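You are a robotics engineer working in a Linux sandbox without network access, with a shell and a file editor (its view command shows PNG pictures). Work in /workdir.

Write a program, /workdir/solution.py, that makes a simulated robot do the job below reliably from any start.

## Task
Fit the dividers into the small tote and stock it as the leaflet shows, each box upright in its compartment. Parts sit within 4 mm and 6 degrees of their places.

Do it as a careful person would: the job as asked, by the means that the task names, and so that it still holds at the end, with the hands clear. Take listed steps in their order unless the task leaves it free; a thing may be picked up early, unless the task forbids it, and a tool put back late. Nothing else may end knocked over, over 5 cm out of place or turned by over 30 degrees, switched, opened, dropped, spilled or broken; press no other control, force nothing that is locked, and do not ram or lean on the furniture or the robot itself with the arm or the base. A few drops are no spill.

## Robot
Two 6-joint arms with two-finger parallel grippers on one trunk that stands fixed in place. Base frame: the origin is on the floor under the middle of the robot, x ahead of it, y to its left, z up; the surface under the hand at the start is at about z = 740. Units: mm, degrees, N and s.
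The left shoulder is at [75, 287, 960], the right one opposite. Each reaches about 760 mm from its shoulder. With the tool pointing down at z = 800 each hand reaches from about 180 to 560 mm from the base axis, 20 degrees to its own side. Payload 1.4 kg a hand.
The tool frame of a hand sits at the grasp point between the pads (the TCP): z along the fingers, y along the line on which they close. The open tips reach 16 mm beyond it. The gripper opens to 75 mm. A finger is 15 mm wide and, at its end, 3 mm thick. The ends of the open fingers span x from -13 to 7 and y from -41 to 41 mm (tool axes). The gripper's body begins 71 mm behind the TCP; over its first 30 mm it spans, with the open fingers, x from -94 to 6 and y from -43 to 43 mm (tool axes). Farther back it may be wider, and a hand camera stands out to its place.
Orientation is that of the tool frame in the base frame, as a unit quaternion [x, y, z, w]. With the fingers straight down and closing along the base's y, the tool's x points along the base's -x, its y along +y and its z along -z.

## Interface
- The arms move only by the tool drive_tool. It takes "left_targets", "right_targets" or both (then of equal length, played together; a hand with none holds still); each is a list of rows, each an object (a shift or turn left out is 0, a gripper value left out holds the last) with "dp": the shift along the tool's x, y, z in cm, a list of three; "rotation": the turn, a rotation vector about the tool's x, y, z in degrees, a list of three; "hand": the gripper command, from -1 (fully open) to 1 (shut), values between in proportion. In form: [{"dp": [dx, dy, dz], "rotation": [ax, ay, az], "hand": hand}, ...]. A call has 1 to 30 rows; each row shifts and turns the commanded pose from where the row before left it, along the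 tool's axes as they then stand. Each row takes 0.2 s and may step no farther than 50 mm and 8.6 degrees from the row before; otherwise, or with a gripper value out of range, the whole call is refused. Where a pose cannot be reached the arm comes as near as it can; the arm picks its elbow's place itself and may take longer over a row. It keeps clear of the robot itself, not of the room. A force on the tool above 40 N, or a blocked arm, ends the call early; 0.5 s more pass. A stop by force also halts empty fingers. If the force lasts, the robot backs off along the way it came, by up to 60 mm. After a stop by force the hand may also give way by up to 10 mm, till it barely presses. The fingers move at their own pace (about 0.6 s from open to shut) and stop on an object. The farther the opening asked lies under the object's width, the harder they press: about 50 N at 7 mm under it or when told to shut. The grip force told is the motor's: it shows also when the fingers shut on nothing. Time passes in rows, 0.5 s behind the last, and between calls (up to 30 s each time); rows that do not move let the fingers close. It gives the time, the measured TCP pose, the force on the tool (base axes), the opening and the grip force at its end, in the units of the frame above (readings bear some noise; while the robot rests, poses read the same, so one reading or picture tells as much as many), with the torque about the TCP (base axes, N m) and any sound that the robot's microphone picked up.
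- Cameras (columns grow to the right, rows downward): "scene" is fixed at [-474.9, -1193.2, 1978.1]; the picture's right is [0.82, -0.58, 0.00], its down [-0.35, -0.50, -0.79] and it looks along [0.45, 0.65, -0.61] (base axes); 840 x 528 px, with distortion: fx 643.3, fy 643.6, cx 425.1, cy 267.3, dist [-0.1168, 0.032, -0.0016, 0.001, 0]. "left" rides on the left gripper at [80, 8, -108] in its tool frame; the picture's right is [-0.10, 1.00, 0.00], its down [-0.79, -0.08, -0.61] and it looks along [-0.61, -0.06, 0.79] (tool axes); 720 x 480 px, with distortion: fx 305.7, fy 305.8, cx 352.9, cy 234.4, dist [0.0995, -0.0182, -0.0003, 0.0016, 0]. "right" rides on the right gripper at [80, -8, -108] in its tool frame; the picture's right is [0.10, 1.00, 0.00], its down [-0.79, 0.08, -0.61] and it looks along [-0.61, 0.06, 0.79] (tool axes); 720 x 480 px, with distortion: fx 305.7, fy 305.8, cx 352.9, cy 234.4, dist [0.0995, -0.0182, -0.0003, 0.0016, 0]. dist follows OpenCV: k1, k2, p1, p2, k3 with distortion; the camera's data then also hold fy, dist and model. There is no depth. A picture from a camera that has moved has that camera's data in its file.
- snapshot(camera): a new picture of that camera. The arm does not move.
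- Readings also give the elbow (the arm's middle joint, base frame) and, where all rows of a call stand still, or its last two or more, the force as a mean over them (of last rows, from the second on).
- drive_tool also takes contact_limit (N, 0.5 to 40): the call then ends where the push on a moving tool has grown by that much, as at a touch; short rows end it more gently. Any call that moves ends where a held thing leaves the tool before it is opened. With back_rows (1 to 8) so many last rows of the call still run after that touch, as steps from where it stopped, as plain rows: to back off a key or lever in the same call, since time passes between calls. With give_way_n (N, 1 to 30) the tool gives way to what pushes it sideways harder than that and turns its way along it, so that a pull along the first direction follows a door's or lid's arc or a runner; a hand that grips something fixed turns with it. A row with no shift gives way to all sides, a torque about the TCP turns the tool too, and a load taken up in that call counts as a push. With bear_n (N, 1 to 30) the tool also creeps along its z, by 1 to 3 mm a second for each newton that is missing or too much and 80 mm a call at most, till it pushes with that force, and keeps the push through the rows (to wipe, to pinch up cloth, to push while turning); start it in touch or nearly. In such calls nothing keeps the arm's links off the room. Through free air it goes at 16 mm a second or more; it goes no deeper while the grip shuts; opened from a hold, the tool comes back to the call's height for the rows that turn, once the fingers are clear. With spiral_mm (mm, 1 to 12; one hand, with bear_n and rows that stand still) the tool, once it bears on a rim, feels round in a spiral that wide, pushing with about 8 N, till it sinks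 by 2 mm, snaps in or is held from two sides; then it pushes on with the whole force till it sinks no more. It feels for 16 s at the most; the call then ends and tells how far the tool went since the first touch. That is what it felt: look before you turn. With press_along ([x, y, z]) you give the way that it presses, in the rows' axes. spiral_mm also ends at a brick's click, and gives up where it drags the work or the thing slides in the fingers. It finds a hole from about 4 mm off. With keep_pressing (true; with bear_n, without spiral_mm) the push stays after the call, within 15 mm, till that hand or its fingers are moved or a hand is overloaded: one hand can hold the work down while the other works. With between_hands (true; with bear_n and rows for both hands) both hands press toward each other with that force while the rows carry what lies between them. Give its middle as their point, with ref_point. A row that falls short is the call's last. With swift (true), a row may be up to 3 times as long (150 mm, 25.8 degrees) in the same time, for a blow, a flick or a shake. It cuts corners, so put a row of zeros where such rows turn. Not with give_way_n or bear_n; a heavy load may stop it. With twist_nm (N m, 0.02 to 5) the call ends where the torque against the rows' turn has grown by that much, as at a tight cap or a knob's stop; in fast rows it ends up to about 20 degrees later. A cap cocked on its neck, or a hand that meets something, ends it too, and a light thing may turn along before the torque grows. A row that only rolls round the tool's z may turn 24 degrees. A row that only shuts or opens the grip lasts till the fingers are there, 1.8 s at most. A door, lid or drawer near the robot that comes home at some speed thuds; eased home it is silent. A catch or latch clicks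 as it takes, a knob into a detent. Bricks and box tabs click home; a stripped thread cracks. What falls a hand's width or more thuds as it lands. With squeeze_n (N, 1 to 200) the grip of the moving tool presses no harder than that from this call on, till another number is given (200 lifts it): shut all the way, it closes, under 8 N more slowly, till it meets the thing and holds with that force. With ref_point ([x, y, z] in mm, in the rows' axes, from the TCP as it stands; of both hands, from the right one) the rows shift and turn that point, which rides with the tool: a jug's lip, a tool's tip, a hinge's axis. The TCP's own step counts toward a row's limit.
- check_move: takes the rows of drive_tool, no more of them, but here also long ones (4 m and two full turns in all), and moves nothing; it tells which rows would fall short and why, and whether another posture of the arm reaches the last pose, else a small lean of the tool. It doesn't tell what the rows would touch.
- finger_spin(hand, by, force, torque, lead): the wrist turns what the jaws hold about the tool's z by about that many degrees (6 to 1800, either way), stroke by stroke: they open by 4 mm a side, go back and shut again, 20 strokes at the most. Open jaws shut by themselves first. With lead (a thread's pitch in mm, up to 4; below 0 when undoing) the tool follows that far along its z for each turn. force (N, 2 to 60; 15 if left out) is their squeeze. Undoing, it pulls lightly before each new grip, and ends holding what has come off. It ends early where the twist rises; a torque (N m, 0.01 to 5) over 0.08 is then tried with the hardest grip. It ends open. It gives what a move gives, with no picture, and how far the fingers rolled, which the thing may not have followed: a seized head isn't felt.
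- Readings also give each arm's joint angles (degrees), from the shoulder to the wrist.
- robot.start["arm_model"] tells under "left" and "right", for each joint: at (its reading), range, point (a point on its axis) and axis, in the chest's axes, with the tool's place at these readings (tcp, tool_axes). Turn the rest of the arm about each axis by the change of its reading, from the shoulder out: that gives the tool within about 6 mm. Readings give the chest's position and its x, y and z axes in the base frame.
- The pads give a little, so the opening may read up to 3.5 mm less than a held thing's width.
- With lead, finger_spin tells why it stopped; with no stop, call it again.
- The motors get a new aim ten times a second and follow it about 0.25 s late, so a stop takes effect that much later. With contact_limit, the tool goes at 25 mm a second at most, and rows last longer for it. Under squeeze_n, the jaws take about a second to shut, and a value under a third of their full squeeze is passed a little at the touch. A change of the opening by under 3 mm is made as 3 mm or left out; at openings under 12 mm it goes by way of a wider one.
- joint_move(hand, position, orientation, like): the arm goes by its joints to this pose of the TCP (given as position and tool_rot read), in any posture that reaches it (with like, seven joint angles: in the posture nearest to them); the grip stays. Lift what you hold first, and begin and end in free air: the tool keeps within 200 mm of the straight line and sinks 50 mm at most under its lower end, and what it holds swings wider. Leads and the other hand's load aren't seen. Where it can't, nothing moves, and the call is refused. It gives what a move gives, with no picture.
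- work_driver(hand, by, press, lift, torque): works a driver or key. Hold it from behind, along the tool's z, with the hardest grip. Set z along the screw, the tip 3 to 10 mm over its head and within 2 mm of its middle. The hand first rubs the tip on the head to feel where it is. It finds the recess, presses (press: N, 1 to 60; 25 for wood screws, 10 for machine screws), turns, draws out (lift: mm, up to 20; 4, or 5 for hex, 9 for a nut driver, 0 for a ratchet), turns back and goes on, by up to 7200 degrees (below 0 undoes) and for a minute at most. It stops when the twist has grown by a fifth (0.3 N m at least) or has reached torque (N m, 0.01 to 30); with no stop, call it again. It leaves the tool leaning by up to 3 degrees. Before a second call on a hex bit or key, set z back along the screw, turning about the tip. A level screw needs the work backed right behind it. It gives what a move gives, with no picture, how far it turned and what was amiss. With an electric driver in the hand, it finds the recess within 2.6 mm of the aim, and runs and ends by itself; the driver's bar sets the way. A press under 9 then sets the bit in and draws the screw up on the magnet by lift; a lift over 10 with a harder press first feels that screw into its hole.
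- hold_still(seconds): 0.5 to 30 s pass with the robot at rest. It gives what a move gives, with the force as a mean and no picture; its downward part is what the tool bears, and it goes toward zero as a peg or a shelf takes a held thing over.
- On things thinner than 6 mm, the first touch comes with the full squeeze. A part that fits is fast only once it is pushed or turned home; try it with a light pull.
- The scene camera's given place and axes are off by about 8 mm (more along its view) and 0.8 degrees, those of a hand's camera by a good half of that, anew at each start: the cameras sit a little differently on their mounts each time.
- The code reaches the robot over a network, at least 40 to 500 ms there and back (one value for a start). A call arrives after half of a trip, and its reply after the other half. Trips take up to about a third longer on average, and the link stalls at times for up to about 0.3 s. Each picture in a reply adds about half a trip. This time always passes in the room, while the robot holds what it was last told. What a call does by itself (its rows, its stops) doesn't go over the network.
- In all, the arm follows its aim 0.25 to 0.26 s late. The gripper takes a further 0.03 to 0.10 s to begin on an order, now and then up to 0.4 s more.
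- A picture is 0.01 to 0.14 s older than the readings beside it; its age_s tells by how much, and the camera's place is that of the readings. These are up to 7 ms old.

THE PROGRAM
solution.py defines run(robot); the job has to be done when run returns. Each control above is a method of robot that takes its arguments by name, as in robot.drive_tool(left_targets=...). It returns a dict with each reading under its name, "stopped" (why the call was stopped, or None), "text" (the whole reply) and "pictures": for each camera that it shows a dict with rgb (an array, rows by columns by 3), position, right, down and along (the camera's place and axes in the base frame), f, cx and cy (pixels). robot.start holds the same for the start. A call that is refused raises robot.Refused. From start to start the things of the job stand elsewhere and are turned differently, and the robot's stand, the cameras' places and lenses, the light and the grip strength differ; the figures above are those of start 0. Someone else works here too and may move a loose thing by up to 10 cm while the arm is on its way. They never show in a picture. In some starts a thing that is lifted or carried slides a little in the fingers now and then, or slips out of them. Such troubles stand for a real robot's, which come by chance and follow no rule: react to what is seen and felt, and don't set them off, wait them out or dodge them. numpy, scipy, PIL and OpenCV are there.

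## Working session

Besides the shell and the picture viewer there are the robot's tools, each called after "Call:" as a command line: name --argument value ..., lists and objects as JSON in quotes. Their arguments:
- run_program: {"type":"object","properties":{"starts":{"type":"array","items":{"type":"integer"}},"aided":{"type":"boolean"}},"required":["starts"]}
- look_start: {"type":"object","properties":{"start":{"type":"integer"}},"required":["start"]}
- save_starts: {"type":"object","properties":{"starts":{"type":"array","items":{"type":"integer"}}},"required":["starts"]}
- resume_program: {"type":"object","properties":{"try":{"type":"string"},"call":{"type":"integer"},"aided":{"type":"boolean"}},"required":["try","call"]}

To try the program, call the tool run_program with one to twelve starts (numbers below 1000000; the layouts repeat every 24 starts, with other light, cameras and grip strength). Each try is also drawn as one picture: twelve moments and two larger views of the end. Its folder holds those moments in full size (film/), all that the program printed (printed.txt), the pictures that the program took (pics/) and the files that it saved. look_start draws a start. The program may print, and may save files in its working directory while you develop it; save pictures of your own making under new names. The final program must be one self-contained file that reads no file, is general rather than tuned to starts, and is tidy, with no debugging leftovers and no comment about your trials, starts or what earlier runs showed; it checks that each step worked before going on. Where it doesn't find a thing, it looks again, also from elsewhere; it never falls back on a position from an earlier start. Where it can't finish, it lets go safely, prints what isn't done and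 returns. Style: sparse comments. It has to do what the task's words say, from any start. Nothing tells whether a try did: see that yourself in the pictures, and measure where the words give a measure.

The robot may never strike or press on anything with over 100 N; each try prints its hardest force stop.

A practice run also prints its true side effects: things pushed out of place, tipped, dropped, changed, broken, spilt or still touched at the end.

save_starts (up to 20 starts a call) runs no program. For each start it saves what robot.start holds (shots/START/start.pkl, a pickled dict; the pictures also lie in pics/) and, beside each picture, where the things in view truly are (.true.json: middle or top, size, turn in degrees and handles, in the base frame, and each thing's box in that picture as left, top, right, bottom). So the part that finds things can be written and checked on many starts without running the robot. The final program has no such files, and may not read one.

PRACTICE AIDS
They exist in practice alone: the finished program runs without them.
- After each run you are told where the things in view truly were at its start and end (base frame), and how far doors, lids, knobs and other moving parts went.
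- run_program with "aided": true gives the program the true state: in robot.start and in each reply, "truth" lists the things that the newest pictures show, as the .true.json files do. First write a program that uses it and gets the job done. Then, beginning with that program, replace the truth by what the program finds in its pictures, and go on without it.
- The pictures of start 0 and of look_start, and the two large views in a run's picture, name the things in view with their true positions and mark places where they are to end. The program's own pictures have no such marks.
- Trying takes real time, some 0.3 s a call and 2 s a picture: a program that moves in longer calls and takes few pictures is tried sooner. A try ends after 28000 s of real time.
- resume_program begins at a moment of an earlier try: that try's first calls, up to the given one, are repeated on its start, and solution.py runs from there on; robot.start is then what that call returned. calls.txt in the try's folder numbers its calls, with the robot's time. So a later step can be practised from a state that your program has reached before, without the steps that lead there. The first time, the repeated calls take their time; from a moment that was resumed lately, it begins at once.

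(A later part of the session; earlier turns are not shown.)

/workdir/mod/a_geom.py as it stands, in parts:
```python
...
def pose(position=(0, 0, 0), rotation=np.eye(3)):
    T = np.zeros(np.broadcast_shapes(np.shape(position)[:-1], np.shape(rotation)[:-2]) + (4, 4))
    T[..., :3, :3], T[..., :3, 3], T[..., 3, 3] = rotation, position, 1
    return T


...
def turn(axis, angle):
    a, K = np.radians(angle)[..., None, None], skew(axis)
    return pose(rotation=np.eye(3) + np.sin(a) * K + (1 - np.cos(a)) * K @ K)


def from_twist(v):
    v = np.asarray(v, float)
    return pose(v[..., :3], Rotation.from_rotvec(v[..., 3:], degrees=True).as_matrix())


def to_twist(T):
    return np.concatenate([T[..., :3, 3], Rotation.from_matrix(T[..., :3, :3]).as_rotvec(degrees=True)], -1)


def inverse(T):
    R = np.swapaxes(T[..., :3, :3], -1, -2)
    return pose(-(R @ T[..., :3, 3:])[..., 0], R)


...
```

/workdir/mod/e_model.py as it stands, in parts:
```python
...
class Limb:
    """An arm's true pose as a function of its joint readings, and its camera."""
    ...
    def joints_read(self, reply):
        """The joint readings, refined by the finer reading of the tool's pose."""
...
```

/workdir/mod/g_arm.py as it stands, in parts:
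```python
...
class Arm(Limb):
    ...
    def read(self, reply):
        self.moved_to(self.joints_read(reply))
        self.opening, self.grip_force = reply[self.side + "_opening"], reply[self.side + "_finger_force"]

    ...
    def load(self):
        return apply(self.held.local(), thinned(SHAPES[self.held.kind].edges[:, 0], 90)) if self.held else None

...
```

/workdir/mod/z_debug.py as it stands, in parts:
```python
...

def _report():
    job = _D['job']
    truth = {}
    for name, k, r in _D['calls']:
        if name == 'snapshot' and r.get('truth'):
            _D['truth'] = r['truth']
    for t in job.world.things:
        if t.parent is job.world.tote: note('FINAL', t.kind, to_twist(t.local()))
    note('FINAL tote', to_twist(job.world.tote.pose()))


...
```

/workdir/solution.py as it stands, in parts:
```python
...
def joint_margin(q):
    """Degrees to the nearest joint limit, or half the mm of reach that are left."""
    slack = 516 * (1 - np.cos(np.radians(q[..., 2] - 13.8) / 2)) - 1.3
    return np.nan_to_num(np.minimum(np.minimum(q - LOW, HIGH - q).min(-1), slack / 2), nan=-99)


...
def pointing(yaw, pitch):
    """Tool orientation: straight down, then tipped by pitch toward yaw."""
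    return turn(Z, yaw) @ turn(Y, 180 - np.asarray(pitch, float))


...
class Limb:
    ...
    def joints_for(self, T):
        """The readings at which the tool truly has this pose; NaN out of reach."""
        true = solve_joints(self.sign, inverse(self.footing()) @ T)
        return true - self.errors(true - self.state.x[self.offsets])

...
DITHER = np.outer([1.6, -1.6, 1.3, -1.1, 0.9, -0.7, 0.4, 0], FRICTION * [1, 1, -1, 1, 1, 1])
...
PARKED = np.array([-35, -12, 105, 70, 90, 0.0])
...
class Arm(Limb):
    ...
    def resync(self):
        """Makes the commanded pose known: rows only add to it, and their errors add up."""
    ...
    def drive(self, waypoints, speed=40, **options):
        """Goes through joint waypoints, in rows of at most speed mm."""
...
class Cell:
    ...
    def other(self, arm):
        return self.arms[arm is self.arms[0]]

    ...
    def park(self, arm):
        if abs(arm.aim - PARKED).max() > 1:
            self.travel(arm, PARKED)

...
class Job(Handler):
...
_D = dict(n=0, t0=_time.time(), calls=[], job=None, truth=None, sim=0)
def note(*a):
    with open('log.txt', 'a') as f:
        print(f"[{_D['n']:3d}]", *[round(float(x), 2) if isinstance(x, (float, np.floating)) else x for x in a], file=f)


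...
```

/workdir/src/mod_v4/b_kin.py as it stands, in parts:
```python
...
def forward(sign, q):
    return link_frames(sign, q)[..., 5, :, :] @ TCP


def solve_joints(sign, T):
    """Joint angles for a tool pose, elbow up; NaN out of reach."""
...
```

View /workdir/tmp/a.png

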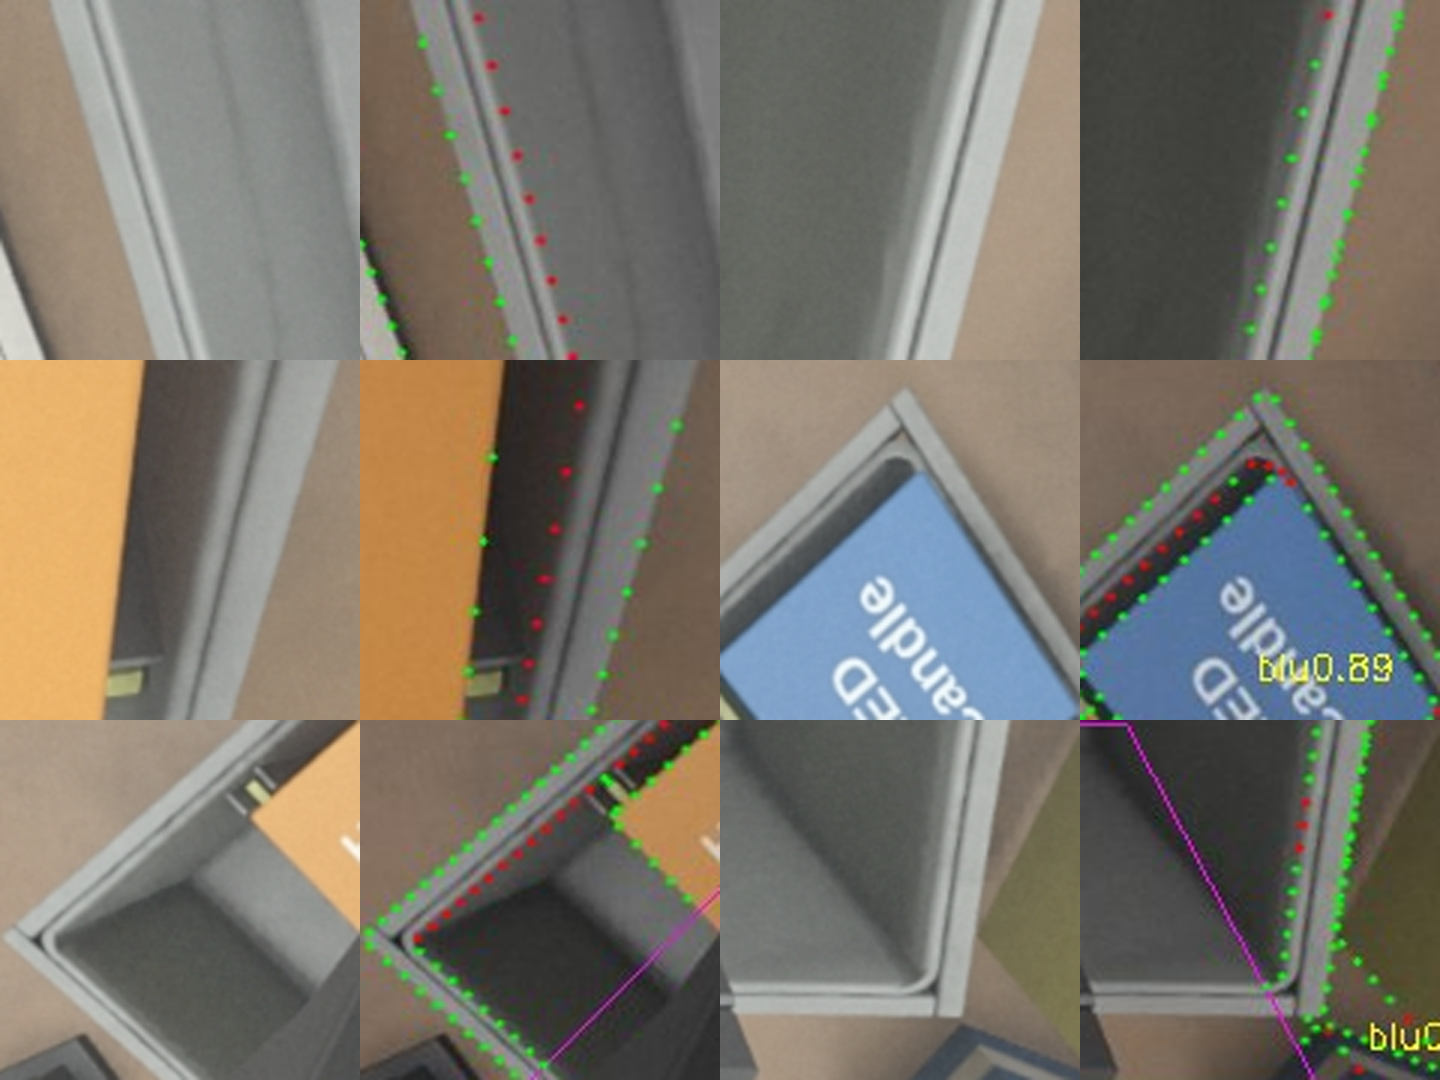

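```bash
cd /workdir; cat > tmp/aim.py <<'E'
import sys,pickle
exec(open('/workdir/tmp/lib.py').read().split('def overlay')[0])
class L: pass
def qread(side,r):
    l=L();l.side=side;l.sign=1 if side=='right' else -1
    return Limb.joints_read(l,r)
def moves(run):
    """yields (pic, side, aims per row, q before, q after, reply, kwargs)"""
    d=pickle.load(open(f'/workdir/runs/{run}/log.pkl','rb'));n=2;C={};Q={s:qread(s,d['start']) for s in ('left','right')};out=[]
    for name,k,r in d['calls']:
        if name=='snapshot': n+=1;continue
        if name=='joint_move':
            s=k['hand'];C[s]=pose(k['position'],Rotation.from_quat(k['orientation']).as_matrix());rows=[C[s]]
        elif name=='drive_tool':
            s='left' if 'left_targets' in k else 'right';rows=[]
            if s not in C: Q[s]=qread(s,r);continue
            for row in k[s+'_targets']:
                C[s]=C[s]@from_twist([*np.array(row.get('dp',[0,0,0]))*10,*row.get('rotation',[0,0,0])]);rows.append(C[s])
        else: continue
        q=qread(s,r);sg=1 if s=='right' else -1
        out.append(dict(pic=n,side=s,aims=solve_joints(sg,np.array(rows)),q0=Q[s],q=q,name=name,open=r[s+'_opening'],ff=r[s+'_finger_force'],F=r[s+'_contact_force'],stop=r['stopped'],time=r['time'],hand=any('hand' in x for x in k.get(s+'_targets',[])),q_other=qread('left' if s=='right' else 'right',r)))
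        Q[s]=q
        if r['stopped']: C.pop(s)
    return out
if __name__=='__main__':
    a,b=int(sys.argv[2]),int(sys.argv[3])
    for m in moves(sys.argv[1]):
        if a<=m['pic']<=b:
            sg=1 if m['side']=='right' else -1
            print(m['pic'],m['side'][0],m['name'][:5],'H' if m['hand'] else ' ',f"{len(m['aims']):2d}",'aim-q',(m['aims'][-1]-m['q']).round(2),'dq',(m['q']-m['q0']).round(2),'tcp',forward(sg,m['q'])[:3,3].round(1),np.round(m['F']))
E
python3 tmp/aim.py 016_start2 262 274; python3 tmp/aim.py 016_start2 253 259
```

```text
262 l drive   11 aim-q [ 0.08 -0.1  -0.13 -0.1  -0.   -0.09] dq [-0.19  1.75  4.08 -5.18 -0.29  0.01] tcp [604.7 201.5 838.8] [-4.  0.  0.]
262 l drive    8 aim-q [-0.01 -0.09  0.04 -0.12 -0.08 -0.01] dq [ 0.17 -0.04 -0.28 -0.01  0.09 -0.1 ] tcp [606.  200.  840.8] [-2.  1. -0.]
263 l drive H  2 aim-q [ 0.01 -0.12  0.07 -0.13 -0.08  0.  ] dq [-0.03  0.03 -0.03  0.    0.   -0.01] tcp [606.1 200.3 840.7] [-5.  1.  0.]
263 l drive    9 aim-q [ 0.1  -0.71  0.13 -0.24  0.09  0.13] dq [ 0.1  -0.36  0.11  0.99  0.24  0.06] tcp [602.4 200.6 841.8] [0. 0. 0.]
263 l drive    8 aim-q [ 0.05 -0.65 -0.26  0.06  0.08  0.21] dq [ 0.1  -0.32  0.43 -0.36  0.07 -0.02] tcp [602.1 199.9 842.8] [-1.  1. -1.]
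263 l drive    8 aim-q [ 0.05 -0.73 -0.33 -0.06  0.1   0.18] dq [ 0.   -0.06 -0.06  0.19  0.01  0.11] tcp [601.8 199.9 843.3] [-1.  1. -0.]
264 l drive    8 aim-q [ 0.1  -0.94  0.16 -0.21  0.15  0.08] dq [ 0.02 -0.63  0.93 -1.41  0.07  0.27] tcp [603.8 199.4 846. ] [ 6. -1. -0.]
265 l drive    8 aim-q [ 0.05 -0.27 -0.78  0.07  0.13  0.05] dq [ 0.04 -0.43  1.63 -1.38  0.05 -0.  ] tcp [601.6 199.5 842.7] [-1. -0. -1.]
265 l drive    8 aim-q [-0.01 -0.12 -0.06 -0.59 -0.01  0.13] dq [ 0.05  0.04 -1.13  0.76  0.15 -0.1 ] tcp [604.4 199.  847.7] [ 4.  0. -1.]
265 l drive    8 aim-q [-0.04 -0.04  0.06 -0.44  0.04  0.15] dq [ 0.01  0.08  0.03 -0.47 -0.09  0.01] tcp [605.8 198.4 847.6] [-0. -0. -1.]
265 l drive    8 aim-q [-0.05 -0.03  0.22 -0.63 -0.02  0.07] dq [-0.02  0.13 -0.02  0.16  0.04  0.09] tcp [605.1 198.8 846.2] [-4.  0. -1.]
265 l drive H  2 aim-q [ 0.   -0.05  0.24 -0.33  0.09  0.08] dq [-0.05  0.02 -0.02 -0.3  -0.11 -0.01] tcp [606.3 198.7 846.7] [0. 0. 0.]
265 l drive    4 aim-q [-0.09 -0.87 -1.08  0.77 -0.07 -0.01] dq [ 0.06 -1.25 -2.57  4.33  0.05 -0.02] tcp [604.4 198.7 866.3] [ 0. -0. -1.]
265 l drive    3 aim-q [ 0.02 -0.55 -1.48  0.82 -0.02  0.03] dq [-0.06 -1.4  -4.47  6.41 -0.   -0.08] tcp [602.1 199.8 895.5] [-0.  0. -1.]
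266 l drive   18 aim-q [-0.05  0.64  0.99 -1.25 -0.37  0.75] dq [-25.27   6.17  15.29 -20.9  -58.6   82.9 ] tcp [600.2 272.6 901. ] [-3. -1.  2.]
267 l drive H  2 aim-q [-0.03  0.61  0.98 -1.26 -0.34  0.74] dq [-0.01  0.02  0.01  0.02 -0.02  0.01] tcp [600.1 272.7 900.8] [ 1. -1.  1.]
267 l drive   18 aim-q [ 0.23  0.92  0.76 -0.8   0.35 -0.64] dq [ 24.88  -4.56 -18.23  21.77  58.23 -82.28] tcp [609.9 200.6 896.6] [4. 0. 1.]
268 l drive    8 aim-q [ 0.13  0.55 -0.54  0.17  0.12 -0.01] dq [ 0.42  1.    4.01 -4.29  0.34 -0.72] tcp [606.9 198.6 870.2] [-0. -0.  0.]
269 l drive   11 aim-q [ 0.06  0.25 -0.49  0.21  0.05  0.06] dq [ 0.08  2.04  3.36 -5.31  0.07  0.03] tcp [607.5 197.9 839.9] [-3. -0.  0.]
270 l drive H  2 aim-q [ 0.1   0.21 -0.43  0.19  0.07  0.08] dq [-0.04  0.04 -0.06  0.02 -0.02 -0.01] tcp [607.7 198.2 839.8] [-4.  1.  0.]
270 l drive    9 aim-q [ 0.06 -0.68  0.04  0.27  0.04  0.16] dq [-0.05 -0.76  1.1   0.07 -0.16 -0.22] tcp [603.5 199.2 840.3] [ 3. -1.  0.]
270 l drive    8 aim-q [ 0.17 -0.71 -0.3   0.14  0.05  0.15] dq [-0.1  -0.42  0.49  0.19 -0.01  0.08] tcp [601.3 200.5 841. ] [ 7. -1. -1.]
270 l drive    8 aim-q [ 0.1  -0.72 -0.37  0.03  0.03  0.14] dq [ 0.11 -0.19  0.02  0.1   0.02  0.04] tcp [601.  199.5 842.5] [ 3. -1.  0.]
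271 l drive    8 aim-q [ 0.05 -0.35 -0.58  0.07  0.06  0.04] dq [ 0.05 -1.14  1.41 -1.44  0.11  0.21] tcp [601.7 199.1 847.2] [-1.  0. -1.]
271 l drive    8 aim-q [ 0.04 -0.25 -0.09 -0.33  0.06  0.08] dq [-0.   -0.01 -0.61  0.39  0.01 -0.07] tcp [603.3 198.9 850.3] [ 0. -2.  0.]
272 l drive    8 aim-q [ 0.07 -0.05 -0.16 -0.35  0.14  0.08] dq [-0.05 -0.02  0.15 -0.24 -0.01 -0.02] tcp [603.6 199.3 850. ] [ 4. -1. -1.]
272 l drive    8 aim-q [ 0.06  0.03 -0.36 -0.16  0.09  0.19] dq [ 0.02  0.05  0.25 -0.28  0.09 -0.11] tcp [603.3 199.5 848.5] [ 2. -0. -1.]
273 l drive    8 aim-q [ 0.07  0.5  -0.35 -0.35  0.14  0.24] dq [-0.07  0.06  0.46 -0.73 -0.02  0.03] tcp [603.8 200.  846.5] [-1.  1.  1.]
273 l drive    8 aim-q [ 0.07  0.5  -0.78  0.09  0.26  0.15] dq [ 0.    0.25  0.41 -0.49 -0.1   0.14] tcp [603.1 199.7 842.6] [-2. -0. -0.]
273 l drive H  2 aim-q [ 0.07  0.51 -0.78  0.08  0.27  0.2 ] dq [ 0.   -0.01 -0.    0.   -0.01 -0.06] tcp [603.1 199.7 842.7] [-3.  1. -1.]
273 l drive    4 aim-q [-0.01 -0.84 -0.96  0.67 -0.07 -0.05] dq [-0.02 -1.35 -2.57  4.38  0.05  0.03] tcp [601.5 200.3 863.1] [ 3. -1. -2.]
273 l drive    3 aim-q [-0.02 -0.64 -1.14  0.59  0.01  0.  ] dq [-0.02 -1.42 -4.64  6.59 -0.03 -0.04] tcp [599.4 200.8 893.2] [ 0.  0. -3.]
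274 l drive H  2 aim-q [-0.04 -0.66 -1.07  0.56  0.01 -0.  ] dq [ 0.02  0.02 -0.07  0.03 -0.    0.01] tcp [599.6 200.6 893.4] [-0.  0. -2.]
274 l drive   15 aim-q [ 0.36  0.34  0.02 -0.61  0.38  0.12] dq [56.42  7.15 -8.22 -6.5   0.82  1.53] tcp [ 297.  -251.5  888. ] [-4.  8. -1.]
274 l joint    1 aim-q [ 0.12  0.36  0.07 -0.63  0.38  0.21] dq [ 0.24 -0.02 -0.06  0.02  0.   -0.08] tcp [ 294.8 -252.6  888.5] [-1.  2. -1.]
253 l drive    8 aim-q [ 0.04 -1.23  0.03 -0.32 -0.54  0.01] dq [-0.1  -0.12 -0.05  0.25 -0.14 -0.05] tcp [536.5 205.1 901.2] [-5. -1. -3.]
253 l drive    8 aim-q [-0.02 -1.1   0.01  0.07 -0.52 -0.2 ] dq [ 0.08 -0.38  0.18 -0.62 -0.01  0.27] tcp [538.3 204.3 903.6] [ 7. -0. -1.]
254 l drive   13 aim-q [ 0.02 -0.92 -0.55  0.41 -0.5  -0.28] dq [-0.04 -0.15  6.05 -5.96 -0.01  0.09] tcp [537.3 204.7 878.2] [ 1. -0. -2.]
255 l drive   12 aim-q [-0.07 -0.15 -0.07 -0.29 -0.43 -0.31] dq [ 0.22  1.01  6.03 -7.6   0.33  0.21] tcp [537.5 203.7 843.7] [-5. -0. -2.]
255 l drive    8 aim-q [-0.01 -0.05 -0.33  0.1  -0.48 -0.12] dq [-0.09  0.26  0.33 -0.67  0.11 -0.22] tcp [538.4 204.7 840.1] [-2.  0. -0.]
255 l drive    8 aim-q [-0.05 -0.12 -0.12 -0.2  -0.46 -0.12] dq [ 0.04  0.28 -0.27  0.38 -0.02  0.04] tcp [537.5 204.3 839. ] [-3. -1. -2.]
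256 l drive    8 aim-q [-0.09 -0.22 -0.14  0.1  -0.61 -0.23] dq [ 0.03  0.24 -0.02 -0.22 -0.04  0.01] tcp [537.9 203.9 837.2] [ 0.  0. -1.]
256 l drive    8 aim-q [ 0.01 -0.26 -0.06 -0.14 -0.58 -0.04] dq [-0.13  0.07 -0.07  0.31 -0.09 -0.22] tcp [537.2 204.8 837. ] [ 2.  0. -2.]
257 l drive    8 aim-q [-0.09 -0.63 -0.   -0.13 -0.62 -0.21] dq [ 0.03  0.37  0.01 -0.17 -0.    0.21] tcp [536.8 204.6 834. ] [ 4. -0. -2.]
257 l drive    8 aim-q [-0.16 -0.8  -0.31  0.12 -0.68 -0.33] dq [ 0.04  0.02  0.35 -0.28  0.04  0.08] tcp [536.  204.4 832.2] [-2.  1. -2.]
258 l drive    8 aim-q [-0.13 -0.57  0.4  -0.33 -0.63 -0.17] dq [-0.1   0.02 -0.1  -0.38 -0.16 -0.19] tcp [538.2 204.7 832.7] [ 2.  0. -1.]
258 l drive    8 aim-q [-0.19 -0.66  0.42 -0.31 -0.59 -0.07] dq [ 0.05  0.09  0.25 -0.16 -0.05 -0.07] tcp [537.4 204.2 831. ] [ 1. -0. -2.]
258 l drive H  2 aim-q [-0.11 -0.68  0.45 -0.29 -0.41 -0.02] dq [-0.08  0.02 -0.03 -0.02 -0.18 -0.06] tcp [537.8 204.4 831.2] [ 2. -1.  0.]
258 l drive    4 aim-q [-0.16 -0.98 -0.58  0.51 -0.01 -0.06] dq [ 0.14 -1.06 -3.08  4.53  0.01  0.03] tcp [536.5 203.3 852.8] [ 0. -0. -2.]
258 l drive    3 aim-q [-0.06 -1.13 -0.5   0.55  0.03  0.04] dq [ 0.03 -0.6  -5.73  6.76 -0.03 -0.08] tcp [536.2 203.  882.6] [-0. -1. -2.]
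259 l drive   11 aim-q [ 0.22 -1.59  1.81 -1.36  0.91 -0.25] dq [ 20.88  -0.44  -3.78  -3.51  54.72 -12.54] tcp [569.4 166.4 918.1] [ 6. -3.  1.]
259 l joint    1 aim-q [ 0.21 -1.08  0.68 -0.62  0.94 -0.23] dq [ 0.02 -0.51  1.13 -0.75 -0.03 -0.02] tcp [568.4 166.6 917.2] [ 8. -4.  2.]
```

```bash
cd /workdir; cat build.sh; cp -r mod src/mod_v5; cat > tmp/x_ident.py <<'E'


def _do(self):
    rng = np.random.default_rng(1)
    for arm in self.arms:
        self.park(self.other(arm))
        s = -arm.sign
        for k, (x, y, pitch) in enumerate([(380, 200, 0), (590, 150, 30), (480, 0, 50)]):
            q0 = arm.joints_for(pose((x, s * y, 930)) @ pointing(-s * 20, pitch))
            if not joint_margin(q0) > 3:
                continue
            arm.drive([q0]); arm.resync()
            note('ramp', arm.side, k, len(_D['calls']))
            for a in [*np.arange(-1.6, 1.61, 0.2), *np.arange(1.4, -1.61, -0.2)]:
                arm.drive([q0 + a * np.array([0.7, 1, -1, 1, 0.7, 0.7])])
            note('dith', arm.side, k, len(_D['calls']))
            for rep in range(4):
                for D in (DITHER, np.repeat(DITHER, 2, 0), DITHER * 1.5, np.repeat(DITHER, 2, 0) * [1.2, 1.2, 1.7, 2.2, 1.3, 1.3]):
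                    arm.drive([q0 + rng.normal(size=6) * 1.0])
                    arm.drive(q0 + D)
        arm.drive([PARKED])


Job.do = _do
_report = lambda: None
E
./build.sh tmp/x_ident.py; tail -3 solution.py
```

```text
#!/bin/bash
cd /workdir; cat mod/[a-y]_*.py $1 mod/z_debug.py > solution.py; python -c "import ast;ast.parse(open('solution.py').read())"; wc -l solution.py
2150 solution.py
    finally:
        print('pictures', _D['n'], 'calls', len(_D['calls']), 'sim', _D['sim'], 'real', round(_time.time() - _D['t0']))
        _pickle.dump(dict(start=robot.start, calls=_D['calls']), open('log.pkl', 'wb'))
```

Call:
run_program --starts '[2,9]'

```text
start 2: the program ran to its end; ended at 551 s after 407 calls; force stops 0; side effects: none; picture: runs/017_start2/film.png
truly, at the start (base frame, mm): small tote middle [528.0, 96.0, 775.0], turned -95.0 degrees; long divider middle [298.0, 194.0, 776.0], turned -108.0 degrees; long divider middle [340.0, 180.0, 776.0], turned -108.0 degrees; short divider middle [488.0, 389.0, 776.0], turned -77.0 degrees; short divider middle [531.0, 399.0, 776.0], turned -77.0 degrees; short divider middle [573.0, 409.0, 776.0], turned -77.0 degrees; candle bulb box middle [471.0, -211.0, 788.0], turned -179.0 degrees; candle bulb box middle [378.0, 392.0, 788.0], turned 147.0 degrees; gauze box middle [696.0, -220.0, 787.0], turned 68.0 degrees; loose tea box middle [285.0, -128.0, 786.0], turned 155.0 degrees; hand cream box middle [590.0, -158.0, 784.0], turned -11.0 degrees; ear plug box middle [302.0, -242.0, 783.0], turned 121.0 degrees; loose tea box middle [394.0, 529.0, 786.0], turned -85.0 degrees; hand cream box middle [581.0, -363.0, 784.0], turned 54.0 degrees; ear plug box middle [308.0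, -344.0, 783.0], turned 135.0 degrees; small battery box middle [391.0, -296.0, 782.0], turned 7.0 degrees
truly, at the end (base frame, mm): small tote middle [528.0, 96.0, 775.0], turned -95.0 degrees; long divider middle [298.0, 194.0, 776.0], turned -108.0 degrees; long divider middle [340.0, 180.0, 776.0], turned -108.0 degrees; short divider middle [488.0, 389.0, 776.0], turned -77.0 degrees; short divider middle [531.0, 399.0, 776.0], turned -77.0 degrees; short divider middle [573.0, 409.0, 776.0], turned -77.0 degrees; candle bulb box middle [471.0, -211.0, 788.0], turned -179.0 degrees; candle bulb box middle [378.0, 392.0, 788.0], turned 147.0 degrees; gauze box middle [696.0, -220.0, 787.0], turned 68.0 degrees; loose tea box middle [285.0, -128.0, 786.0], turned 155.0 degrees; hand cream box middle [590.0, -158.0, 784.0], turned -11.0 degrees; ear plug box middle [302.0, -242.0, 783.0], turned 121.0 degrees; loose tea box middle [394.0, 529.0, 786.0], turned -85.0 degrees; hand cream box middle [581.0, -363.0, 784.0], turned 54.0 degrees; ear plug box middle [308.0, -344.0, 783.0], turned 135.0 degrees; small battery box middle [391.0, -296.0, 782.0], turned 7.0 degrees
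Traceback (most recent call last):
  File "solution.py", line 2144, in run
    _report()
    ~~~~~~~^^
  File "solution.py", line 2137, in _report
    note('FINAL tote', to_twist(job.world.tote.pose()))
                                ^^^^^^^^^^^^^^
  File "solution.py", line 653, in tote
    return self.of_kind("tote")[0]
           ~~~~~~~~~~~~~~~~~~~~^^^
IndexError: list index out of range

pictures 0 calls 407 sim 550.5 real 138

start 9: the program ran to its end; ended at 538 s after 407 calls; force stops 0; side effects: none; picture: runs/017_start9/film.png
truly, at the start (base frame, mm): small tote middle [496.0, -121.0, 775.0], turned -89.0 degrees; long divider middle [300.0, -51.0, 776.0], turned -89.0 degrees; long divider middle [344.0, -50.0, 776.0], turned -89.0 degrees; short divider middle [527.0, 206.0, 776.0], turned -82.0 degrees; short divider middle [571.0, 212.0, 776.0], turned -82.0 degrees; short divider middle [614.0, 218.0, 776.0], turned -82.0 degrees; candle bulb box middle [473.0, -489.0, 788.0], turned -141.0 degrees; candle bulb box middle [437.0, 221.0, 788.0], turned -126.0 degrees; gauze box middle [376.0, -369.0, 787.0], turned 31.0 degrees; loose tea box middle [638.0, -601.0, 786.0], turned 95.0 degrees; hand cream box middle [510.0, -575.0, 784.0], turned -10.0 degrees; ear plug box middle [597.0, -373.0, 783.0], turned 108.0 degrees; loose tea box middle [292.0, 238.0, 786.0], turned -149.0 degrees; hand cream box middle [285.0, -347.0, 784.0], turned -55.0 degrees; ear plug box middle [683.0, -529.0, 783.0], turned -95.0 degrees; small battery box middle [496.0, -362.0, 782.0], turned -84.0 degrees
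truly, at the end (base frame, mm): small tote middle [496.0, -121.0, 775.0], turned -89.0 degrees; long divider middle [300.0, -51.0, 776.0], turned -89.0 degrees; long divider middle [344.0, -50.0, 776.0], turned -89.0 degrees; short divider middle [527.0, 206.0, 776.0], turned -82.0 degrees; short divider middle [571.0, 212.0, 776.0], turned -82.0 degrees; short divider middle [614.0, 218.0, 776.0], turned -82.0 degrees; candle bulb box middle [473.0, -489.0, 788.0], turned -141.0 degrees; candle bulb box middle [437.0, 221.0, 788.0], turned -126.0 degrees; gauze box middle [376.0, -369.0, 787.0], turned 31.0 degrees; loose tea box middle [638.0, -601.0, 786.0], turned 95.0 degrees; hand cream box middle [510.0, -575.0, 784.0], turned -10.0 degrees; ear plug box middle [597.0, -373.0, 783.0], turned 108.0 degrees; loose tea box middle [292.0, 238.0, 786.0], turned -149.0 degrees; hand cream box middle [285.0, -347.0, 784.0], turned -55.0 degrees; ear plug box middle [683.0, -529.0, 783.0], turned -95.0 degrees; small battery box middle [496.0, -362.0, 782.0], turned -84.0 degrees
Traceback (most recent call last):
  File "solution.py", line 2144, in run
    _report()
    ~~~~~~~^^
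  File "solution.py", line 2137, in _report
    note('FINAL tote', to_twist(job.world.tote.pose()))
                                ^^^^^^^^^^^^^^
  File "solution.py", line 653, in tote
    return self.of_kind("tote")[0]
           ~~~~~~~~~~~~~~~~~~~~^^^
IndexError: list index out of range

pictures 0 calls 407 sim 538.5 real 137
```

```bash
cd /workdir; cat > tmp/id1.py <<'E'
exec(open('/workdir/tmp/aim.py').read().split("if __name__")[0])
for run in ('017_start2','017_start9'):
    M=moves(run);idx=[i for i,m in enumerate(M) if m['name']=='joint_move']
    idx=[i for i in idx if i+65<len(M) and all(len(m['aims'])==1 for m in M[i+2:i+30]) and all(m['name']=='drive_tool' for m in M[i+1:i+65])]
    for i in idx:
        R=M[i+1:i+34];e=np.array([m['aims'][-1]-m['q'] for m in R])*[1,1,-1,1,1,1]
        up,dn=e[13:17],e[29:33]
        print(run,R[0]['side'],'F',((up.mean(0)-dn.mean(0))/2).round(2),'c',((up.mean(0)+dn.mean(0))/2*[1,1,-1,1,1,1]).round(2),'sd',np.vstack([up-up.mean(0),dn-dn.mean(0)]).std(0).round(2))
        D=M[i+34:i+66][1::2];e=np.array([m['aims'][-1]-m['q'] for m in D]).reshape(4,4,6)
        for k in range(4): print('     d',k,e[:,k].mean(0).round(2),e[:,k].std(0).round(2))
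    R=M[idx[1]+1:idx[1]+34]
    if run.endswith('t2'):
        for m in R: print((m['aims'][-1]-R[0]['aims'][-1]).round(2),(m['q']-R[0]['aims'][-1]).round(2))
E
python3 tmp/id1.py
```

```text
017_start2 right F [0.3  0.83 0.64 0.36 0.41 0.44] c [ 0.01 -0.11  0.01 -0.1   0.03  0.06] sd [0.07 0.14 0.19 0.21 0.11 0.07]
     d 0 [-0.05 -0.25 -0.01 -0.04  0.01 -0.11] [0.08 0.25 0.1  0.08 0.04 0.07]
     d 1 [-0.21 -0.17 -0.08 -0.05 -0.08 -0.17] [0.06 0.11 0.13 0.07 0.13 0.16]
     d 2 [-0.16 -0.08 -0.19  0.06 -0.03 -0.18] [0.16 0.05 0.22 0.26 0.03 0.06]
     d 3 [-0.18 -0.19 -0.17 -0.02 -0.04 -0.23] [0.13 0.09 0.08 0.12 0.06 0.07]
017_start2 right F [ 0.29  0.81  0.04 -0.01  0.4   0.24] c [-0.08 -0.29  0.08 -0.08 -0.19 -0.02] sd [0.07 0.18 0.33 0.25 0.13 0.12]
     d 0 [ 0.05  0.12 -0.23  0.07  0.03 -0.03] [0.08 0.16 0.3  0.18 0.01 0.14]
     d 1 [ 0.14 -0.19  0.08  0.04  0.1   0.06] [0.03 0.18 0.27 0.19 0.06 0.01]
     d 2 [ 0.04 -0.09 -0.18  0.19  0.03 -0.  ] [0.06 0.19 0.36 0.18 0.05 0.1 ]
     d 3 [ 0.09 -0.   -0.29  0.19  0.13  0.07] [0.05 0.23 0.4  0.23 0.12 0.05]
017_start2 right F [0.26 0.83 0.66 0.66 0.38 0.31] c [-0.1  -0.15 -0.04 -0.09 -0.05 -0.03] sd [0.06 0.12 0.16 0.21 0.1  0.04]
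     d 0 [ 0.04  0.08 -0.19  0.18 -0.05  0.16] [0.11 0.17 0.11 0.08 0.09 0.04]
     d 1 [ 0.16 -0.12 -0.34  0.23  0.17  0.1 ] [0.1  0.11 0.19 0.13 0.13 0.12]
     d 2 [ 0.19 -0.08 -0.26  0.25  0.2   0.14] [0.06 0.07 0.25 0.14 0.15 0.08]
     d 3 [ 0.19  0.06 -0.45  0.09  0.2   0.11] [0.06 0.11 0.27 0.21 0.1  0.06]
017_start2 left F [0.25 0.78 0.53 0.41 0.44 0.33] c [ 0.03 -0.08  0.01 -0.12 -0.02 -0.04] sd [0.06 0.14 0.13 0.14 0.09 0.11]
     d 0 [-0.09 -0.15 -0.09  0.09  0.1  -0.13] [0.18 0.26 0.14 0.05 0.08 0.08]
     d 1 [-0.07 -0.2  -0.14  0.05  0.01 -0.11] [0.1  0.08 0.12 0.04 0.02 0.09]
     d 2 [-0.12 -0.09 -0.25  0.07 -0.06 -0.18] [0.06 0.19 0.08 0.11 0.09 0.13]
     d 3 [-0.19 -0.03 -0.24  0.06  0.03 -0.21] [0.07 0.11 0.17 0.09 0.09 0.15]
017_start2 left F [0.2  1.1  0.77 0.61 0.39 0.29] c [-0.01 -0.24  0.19 -0.3   0.03  0.05] sd [0.05 0.08 0.08 0.11 0.08 0.05]
     d 0 [ 0.01 -0.09 -0.4   0.19 -0.06 -0.02] [0.08 0.14 0.22 0.15 0.11 0.06]
     d 1 [ 0.1  -0.06 -0.03  0.17  0.05  0.12] [0.06 0.14 0.27 0.28 0.05 0.08]
     d 2 [ 0.12 -0.06 -0.13  0.18  0.16  0.03] [0.07 0.18 0.12 0.13 0.08 0.08]
     d 3 [ 0.15 -0.16 -0.26  0.18  0.06  0.04] [0.04 0.15 0.27 0.27 0.06 0.06]
017_start2 left F [0.24 0.88 0.73 0.72 0.34 0.35] c [-0.01 -0.25  0.05 -0.06  0.03  0.02] sd [0.06 0.14 0.19 0.18 0.06 0.05]
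     d 0 [ 0.16  0.21 -0.41  0.15 -0.02  0.05] [0.15 0.3  0.38 0.12 0.16 0.06]
     d 1 [ 0.13 -0.06 -0.44  0.24  0.05  0.13] [0.11 0.11 0.16 0.06 0.21 0.12]
     d 2 [ 0.22 -0.17 -0.3   0.17  0.27  0.17] [0.1  0.12 0.14 0.17 0.13 0.15]
     d 3 [ 0.19 -0.04 -0.3   0.09  0.16  0.12] [0.1  0.06 0.12 0.14 0.07 0.07]
[0. 0. 0. 0. 0. 0.] [ 0.24  0.86 -0.16  0.14  0.29  0.29]
[ 0.14  0.2  -0.2   0.2   0.14  0.14] [0.23 0.86 0.07 0.02 0.29 0.34]
[ 0.28  0.4  -0.4   0.4   0.28  0.28] [0.39 0.8  0.15 0.02 0.41 0.39]
[ 0.42  0.6  -0.6   0.6   0.42  0.42] [0.4  0.78 0.24 0.04 0.41 0.4 ]
[ 0.56  0.8  -0.8   0.8   0.56  0.56] [0.43 0.84 0.08 0.14 0.36 0.37]
[ 0.7  1.  -1.   1.   0.7  0.7] [ 0.56  0.72 -0.1   0.66  0.38  0.37]
[ 0.84  1.2  -1.2   1.2   0.84  0.84] [ 0.57  0.74 -0.14  0.66  0.38  0.38]
[ 0.98  1.4  -1.4   1.4   0.98  0.98] [ 0.68  0.72 -0.11  0.76  0.6   0.83]
[ 1.12  1.6  -1.6   1.6   1.12  1.12] [ 0.9   1.16 -1.41  1.59  0.67  0.77]
[ 1.26  1.8  -1.8   1.8   1.26  1.26] [ 0.95  1.2  -1.55  1.64  0.69  0.78]
[ 1.4  2.  -2.   2.   1.4  1.4] [ 1.16  1.24 -1.61  1.66  0.79  0.93]
[ 1.54  2.2  -2.2   2.2   1.54  1.54] [ 1.3   1.27 -1.52  1.76  1.17  1.38]
[ 1.68  2.4  -2.4   2.4   1.68  1.68] [ 1.49  1.58 -1.94  2.15  1.3   1.46]
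[ 1.82  2.6  -2.6   2.6   1.82  1.82] [ 1.74  1.92 -2.23  2.45  1.84  1.77]
[ 1.96  2.8  -2.8   2.8   1.96  1.96] [ 1.81  1.98 -2.33  2.48  1.83  1.8 ]
[ 2.1  3.  -3.   3.   2.1  2.1] [ 1.82  2.78 -3.54  3.47  1.8   1.77]
[ 2.24  3.2  -3.2   3.2   2.24  2.24] [ 1.91  2.85 -3.67  3.54  1.82  1.87]
[ 2.1  3.  -3.   3.   2.1  2.1] [ 1.89  2.83 -3.63  3.54  1.78  1.81]
[ 1.96  2.8  -2.8   2.8   1.96  1.96] [ 1.87  2.94 -3.54  3.17  1.72  1.8 ]
[ 1.82  2.6  -2.6   2.6   1.82  1.82] [ 1.83  2.89 -3.44  3.13  1.71  1.79]
[ 1.68  2.4  -2.4   2.4   1.68  1.68] [ 1.67  2.89 -3.32  3.08  1.7   1.77]
[ 1.54  2.2  -2.2   2.2   1.54  1.54] [ 1.65  2.98 -2.73  2.58  1.69  1.82]
[ 1.4  2.  -2.   2.   1.4  1.4] [ 1.6   2.89 -2.53  2.47  1.72  1.79]
[ 1.26  1.8  -1.8   1.8   1.26  1.26] [ 1.51  2.84 -2.34  2.07  1.63  1.49]
[ 1.12  1.6  -1.6   1.6   1.12  1.12] [ 1.51  2.75 -2.12  2.09  1.63  1.48]
[ 0.98  1.4  -1.4   1.4   0.98  0.98] [ 1.23  2.18 -1.4   1.3   1.41  1.38]
[ 0.84  1.2  -1.2   1.2   0.84  0.84] [ 1.23  2.14 -1.29  1.26  1.42  1.38]
[ 0.7  1.  -1.   1.   0.7  0.7] [ 1.08  2.1  -1.33  1.26  1.29  1.  ]
[ 0.56  0.8  -0.8   0.8   0.56  0.56] [ 0.95  2.05 -1.21  1.24  1.21  0.89]
[ 0.42  0.6  -0.6   0.6   0.42  0.42] [ 0.77  1.66 -0.73  0.68  0.89  0.52]
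[ 0.28  0.4  -0.4   0.4   0.28  0.28] [ 0.67  1.59 -0.62  0.66  0.81  0.48]
[ 0.14  0.2  -0.2   0.2   0.14  0.14] [ 0.56  1.18 -0.21  0.11  0.82  0.48]
[-0.  0. -0.  0. -0. -0.] [ 0.33  1.16 -0.15  0.04  0.67  0.39]
017_start9 right F [0.23 0.84 0.56 0.41 0.43 0.38] c [ 0.07 -0.07 -0.11 -0.03  0.11  0.13] sd [0.08 0.11 0.11 0.15 0.09 0.15]
     d 0 [-0.12 -0.2  -0.22  0.11 -0.03 -0.03] [0.09 0.26 0.04 0.11 0.08 0.11]
     d 1 [-0.16 -0.17 -0.1  -0.    0.05 -0.09] [0.1  0.07 0.11 0.05 0.05 0.11]
     d 2 [-0.18 -0.09 -0.19  0.07 -0.01 -0.1 ] [0.09 0.13 0.12 0.15 0.02 0.08]
     d 3 [-0.24 -0.19 -0.26  0.02  0.03 -0.23] [0.06 0.06 0.04 0.1  0.05 0.12]
017_start9 right F [0.23 0.92 0.51 0.37 0.43 0.3 ] c [-0.06 -0.07 -0.11  0.02 -0.04 -0.05] sd [0.06 0.21 0.22 0.2  0.1  0.05]
     d 0 [ 0.12 -0.04 -0.12  0.22  0.11 -0.04] [0.1  0.18 0.26 0.18 0.09 0.08]
     d 1 [ 0.12 -0.23  0.07 -0.1   0.05 -0.05] [0.04 0.1  0.42 0.32 0.05 0.07]
     d 2 [ 0.15 -0.28  0.18 -0.03  0.17 -0.02] [0.1  0.03 0.09 0.14 0.04 0.08]
     d 3 [ 0.11 -0.15 -0.09  0.08  0.16  0.05] [0.03 0.17 0.13 0.13 0.07 0.01]
017_start9 right F [0.24 0.79 0.6  0.65 0.3  0.36] c [-0.05 -0.21  0.03 -0.09 -0.03 -0.03] sd [0.04 0.08 0.12 0.15 0.1  0.05]
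     d 0 [ 0.12  0.15 -0.23  0.23  0.14  0.16] [0.11 0.18 0.15 0.09 0.07 0.13]
     d 1 [ 0.15 -0.04 -0.37  0.24  0.17  0.09] [0.13 0.04 0.08 0.1  0.13 0.07]
     d 2 [ 0.16  0.1  -0.4   0.3   0.15  0.15] [0.03 0.07 0.15 0.17 0.1  0.09]
     d 3 [ 0.14  0.04 -0.41  0.09  0.09  0.1 ] [0.07 0.09 0.2  0.14 0.06 0.11]
017_start9 left F [0.35 0.77 0.66 0.49 0.44 0.45] c [-0.06 -0.09 -0.02 -0.12 -0.05 -0.04] sd [0.06 0.12 0.13 0.11 0.08 0.2 ]
     d 0 [-0.06 -0.1   0.06 -0.02  0.08 -0.13] [0.11 0.29 0.1  0.06 0.11 0.08]
     d 1 [-0.16  0.   -0.26  0.01 -0.1  -0.16] [0.04 0.06 0.05 0.06 0.07 0.19]
     d 2 [-0.14 -0.07 -0.09  0.13 -0.08 -0.24] [0.07 0.14 0.08 0.07 0.03 0.08]
     d 3 [-0.19 -0.03 -0.15 -0.01 -0.08 -0.23] [0.08 0.07 0.11 0.12 0.11 0.14]
017_start9 left F [0.27 1.05 0.71 0.54 0.41 0.37] c [-0.02 -0.06 -0.23  0.08 -0.03 -0.01] sd [0.04 0.19 0.26 0.2  0.09 0.1 ]
     d 0 [-0.    0.05 -0.2   0.08  0.03 -0.07] [0.11 0.15 0.21 0.12 0.04 0.04]
     d 1 [ 0.15 -0.03  0.11 -0.1   0.02  0.01] [0.13 0.12 0.26 0.21 0.11 0.04]
     d 2 [ 0.13 -0.04 -0.08  0.04  0.16 -0.01] [0.08 0.07 0.16 0.14 0.04 0.04]
     d 3 [ 0.11  0.09 -0.4   0.17  0.1  -0.02] [0.04 0.14 0.24 0.09 0.12 0.05]
017_start9 left F [0.25 0.8  0.75 0.77 0.33 0.35] c [-0.02 -0.11 -0.14  0.   -0.    0.02] sd [0.02 0.12 0.15 0.15 0.08 0.1 ]
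     d 0 [ 0.25 -0.01 -0.23  0.06  0.08  0.06] [0.16 0.33 0.28 0.08 0.17 0.03]
     d 1 [ 0.16 -0.11 -0.22  0.04  0.18  0.08] [0.11 0.13 0.22 0.12 0.09 0.19]
     d 2 [ 0.13 -0.12 -0.29  0.25  0.22  0.21] [0.17 0.04 0.2  0.25 0.17 0.09]
     d 3 [ 0.11 -0.   -0.4   0.18  0.11  0.12] [0.12 0.1  0.25 0.26 0.16 0.09]
```

```bash
cd /workdir; cat > tmp/id2.py <<'E'
exec(open('/workdir/tmp/aim.py').read().split("if __name__")[0])
A=[]
for run in ('017_start2','017_start9'):
    M=moves(run);idx=[i for i,m in enumerate(M) if m['name']=='joint_move']
    idx=[i for i in idx if i+65<len(M) and all(len(m['aims'])==1 for m in M[i+2:i+30]) and all(m['name']=='drive_tool' for m in M[i+1:i+65])]
    for i in idx:
        sg=1 if M[i]['side']=='right' else -1
        def err(m):
            a,b=forward(sg,m['aims'][-1]),forward(sg,m['q']);t=to_twist(inverse(a)@b)
            sw=turn(Z,-sg*m['q'][0])[:3,:3]
            return np.r_[sw@(b-a)[:3,3],sw@a[:3,:3]@t[3:]]
        D=M[i+34:i+66][1::2];A.append(np.array([err(m) for m in D]).reshape(4,4,6))
    if run.endswith('t2'):
      for ii in (0,1):
        R=M[idx[ii]+1:idx[ii]+34];sg=1
        for m,p in zip(R[1:17],R):
            a,b=forward(sg,p['aims'][-1]),forward(sg,m['aims'][-1]);c,d=forward(sg,p['q']),forward(sg,m['q'])
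            print(to_twist(inverse(a)@b).round(2),to_twist(inverse(c)@d).round(2),m['F'])
A=np.array(A)
for k in range(4): print('dither',k,'within sd',np.sqrt(A[:,:,k].var(1,ddof=1).mean(0)).round(2),'mean',A[:,:,k].mean((0,1)).round(2),'between',A[:,:,k].mean(1).std(0).round(2))
E
python3 tmp/id2.py
```

```text
[-0.02  0.52  0.24  0.12  0.21  0.  ] [ 0.69  0.26 -0.37  0.03  0.17 -0.03] [1.7, 0.5, -0.2]
[-0.02  0.52  0.23  0.13  0.21  0.  ] [-0.29  0.12  0.19  0.01 -0.07 -0.07] [1.3, 1.7, 0.0]
[-0.02  0.52  0.23  0.13  0.21  0.  ] [ 1.73  0.34 -0.19 -0.02  0.45  0.04] [-1.4, -1.0, -1.3]
[-0.02  0.52  0.23  0.13  0.21  0.  ] [-0.24  0.37 -0.11  0.02 -0.06 -0.1 ] [-1.0, -0.5, -0.1]
[-0.02  0.52  0.23  0.13  0.21  0.  ] [ 0.32  0.28  0.15  0.23  0.11 -0.08] [-0.7, -0.1, -1.0]
[-0.02  0.52  0.23  0.13  0.21  0.  ] [-0.03  0.08 -0.09 -0.   -0.01 -0.01] [-0.8, 0.1, -1.6]
[-0.02  0.52  0.23  0.13  0.21  0.  ] [ 0.01 -0.26 -1.97  0.2   0.14  0.38] [-4.4, -2.4, -1.0]
[-0.02  0.52  0.22  0.13  0.21  0.  ] [ 0.08  0.2  -0.16 -0.01  0.   -0.01] [-3.4, -1.6, -2.1]
[-0.02  0.52  0.22  0.13  0.21 -0.  ] [-0.5   0.69 -0.82  0.11  0.07 -0.09] [-3.9, -0.1, -0.7]
[-0.02  0.52  0.22  0.13  0.2  -0.  ] [-0.07  0.08 -0.02 -0.01  0.01 -0.01] [-3.8, -1.7, -1.2]
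[-0.02  0.52  0.22  0.13  0.2  -0.  ] [-0.22  1.05  1.25  0.09  0.49 -0.06] [-3.7, -2.0, -1.8]
[-0.02  0.52  0.22  0.14  0.2  -0.  ] [-0.07  0.52  0.    0.01 -0.01  0.01] [-2.2, -1.2, -1.1]
[-0.02  0.52  0.21  0.14  0.2  -0.  ] [ 0.61  0.75  0.08  0.41  0.29 -0.12] [-3.0, -1.3, -1.3]
[-0.02  0.52  0.21  0.14  0.2  -0.  ] [ 0.12  0.5  -0.26  0.01 -0.01  0.01] [-3.3, -1.1, -0.3]
[-0.02  0.52  0.21  0.14  0.2  -0.  ] [-0.02 -0.01  0.27 -0.    0.52 -0.01] [-4.4, -1.5, -1.2]
[-0.02  0.52  0.21  0.14  0.2  -0.  ] [-0.07  1.37  0.3   0.46  0.31 -0.06] [-4.4, -1.7, -1.9]
[0.59 1.06 0.81 0.05 0.21 0.03] [ 0.89  0.03  0.81 -0.    0.11  0.06] [5.5, 0.9, 1.2]
[0.59 1.06 0.81 0.05 0.21 0.03] [ 0.1   1.19 -0.15  0.04  0.03 -0.08] [0.8, -0.7, -0.4]
[0.59 1.06 0.8  0.05 0.21 0.03] [ 0.52  0.22  0.18 -0.02  0.09  0.01] [-1.8, -1.5, -2.2]
[0.59 1.06 0.8  0.05 0.21 0.03] [-0.26  0.38 -0.12 -0.06  0.   -0.06] [3.6, 0.5, 1.2]
[0.59 1.06 0.8  0.05 0.21 0.03] [ 0.38  1.27 -1.86 -0.06  0.22 -0.09] [-1.7, 0.2, -1.5]
[0.6  1.06 0.8  0.05 0.21 0.03] [-0.1   0.05  0.1  -0.   -0.01 -0.  ] [-0.8, -0.1, -0.4]
[0.6  1.06 0.79 0.05 0.21 0.03] [ 0.42  0.87 -0.16  0.15  0.12  0.36] [-3.9, -1.5, -1.4]
[0.6  1.06 0.79 0.06 0.21 0.03] [-2.25  1.71 -1.31 -0.03 -0.03 -0.26] [-6.8, -2.4, -2.3]
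[0.6  1.06 0.79 0.06 0.21 0.03] [-0.45  0.42 -0.21 -0.01 -0.05 -0.03] [-0.4, -0.8, -0.2]
[0.6  1.06 0.79 0.06 0.21 0.03] [-0.19  1.84  0.21 -0.01  0.01 -0.04] [0.2, -0.7, 0.7]
[0.6  1.06 0.78 0.06 0.21 0.02] [1.14 0.68 0.5  0.3  0.25 0.34] [-7.7, -2.4, -2.0]
[0.61 1.06 0.78 0.06 0.21 0.02] [ 0.64  1.53  0.81  0.01  0.29 -0.08] [3.1, 0.4, 2.2]
[0.61 1.06 0.78 0.06 0.21 0.02] [1.19 1.06 1.5  0.4  0.38 0.11] [-7.1, -2.3, -1.2]
[0.61 1.06 0.78 0.06 0.21 0.02] [-0.29  0.71  0.07 -0.04 -0.03 -0.03] [0.8, -0.7, 1.3]
[0.61 1.06 0.77 0.06 0.21 0.02] [ 1.07  0.18  1.57 -0.07  0.59 -0.02] [-1.1, -1.0, -0.9]
[0.61 1.06 0.77 0.06 0.21 0.02] [-0.21  0.88  0.01 -0.03  0.    0.01] [0.7, 0.2, 0.7]
dither 0 within sd [0.91 1.   2.43 0.1  0.34 0.11] mean [-0.44  0.04 -0.91 -0.02  0.11  0.04] between [0.49 0.94 0.88 0.07 0.14 0.08]
dither 1 within sd [0.55 0.73 1.34 0.09 0.15 0.12] mean [-0.56  0.11 -1.56  0.02  0.2   0.01] between [0.59 1.   0.9  0.05 0.12 0.06]
dither 2 within sd [0.71 0.79 1.32 0.07 0.18 0.11] mean [-0.4   0.05 -1.53 -0.    0.15  0.  ] between [0.47 0.91 0.68 0.08 0.1  0.08]
dither 3 within sd [0.52 0.62 1.16 0.09 0.14 0.1 ] mean [-0.95  0.1  -1.8   0.01  0.25  0.02] between [0.53 1.1  0.58 0.06 0.09 0.04]
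```

```bash
cd /workdir; cat > tmp/x_ident.py <<'E'


def _alt(a, rep, signs=(1, 1, -1, 1, 1, 1)):
    a = np.array(a) * (-1) ** np.arange(len(a))
    return np.outer(np.repeat([*a, 0], rep), np.array([0.27, 0.85, 0.62, 0.5, 0.38, 0.35]) * signs)


_V = [_alt([1.6, 1.6, 1.3, 1.1, 0.9, 0.7, 0.4], 2), _alt(np.linspace(1.5, 0.6, 10), 2), _alt(np.linspace(2.4, 0.7, 20), 1),
      _alt([1.4, 1.25, 1.1, 0.9, 0.7], 2), _alt(np.linspace(1.5, 0.6, 10), 2, (1, 1, 1, -1, -1, 1)), _alt(np.linspace(2.0, 0.7, 13), 1)]


def _do(self):
    rng = np.random.default_rng(1)
    for arm in self.arms:
        self.park(self.other(arm))
        s = -arm.sign
        for k, (x, y, pitch) in enumerate([(380, 200, 0), (590, 150, 30), (480, 0, 50)]):
            q0 = arm.joints_for(pose((x, s * y, 930)) @ pointing(-s * 20, pitch))
            if not joint_margin(q0) > 3:
                continue
            arm.drive([q0]); arm.resync()
            for rep in range(5):
                for D in _V:
                    arm.drive([q0 + rng.normal(size=6) * 1.0])
                    arm.drive(q0 + D)
        arm.drive([PARKED])


Job.do = _do
E
./build.sh tmp/x_ident.py; sed -i 's/^def _report():/def _report():\n    if not _D["job"].world.of_kind("tote"): return/' mod/z_debug.py; ./build.sh tmp/x_ident.py
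```

```text
2154 solution.py
2155 solution.py
```

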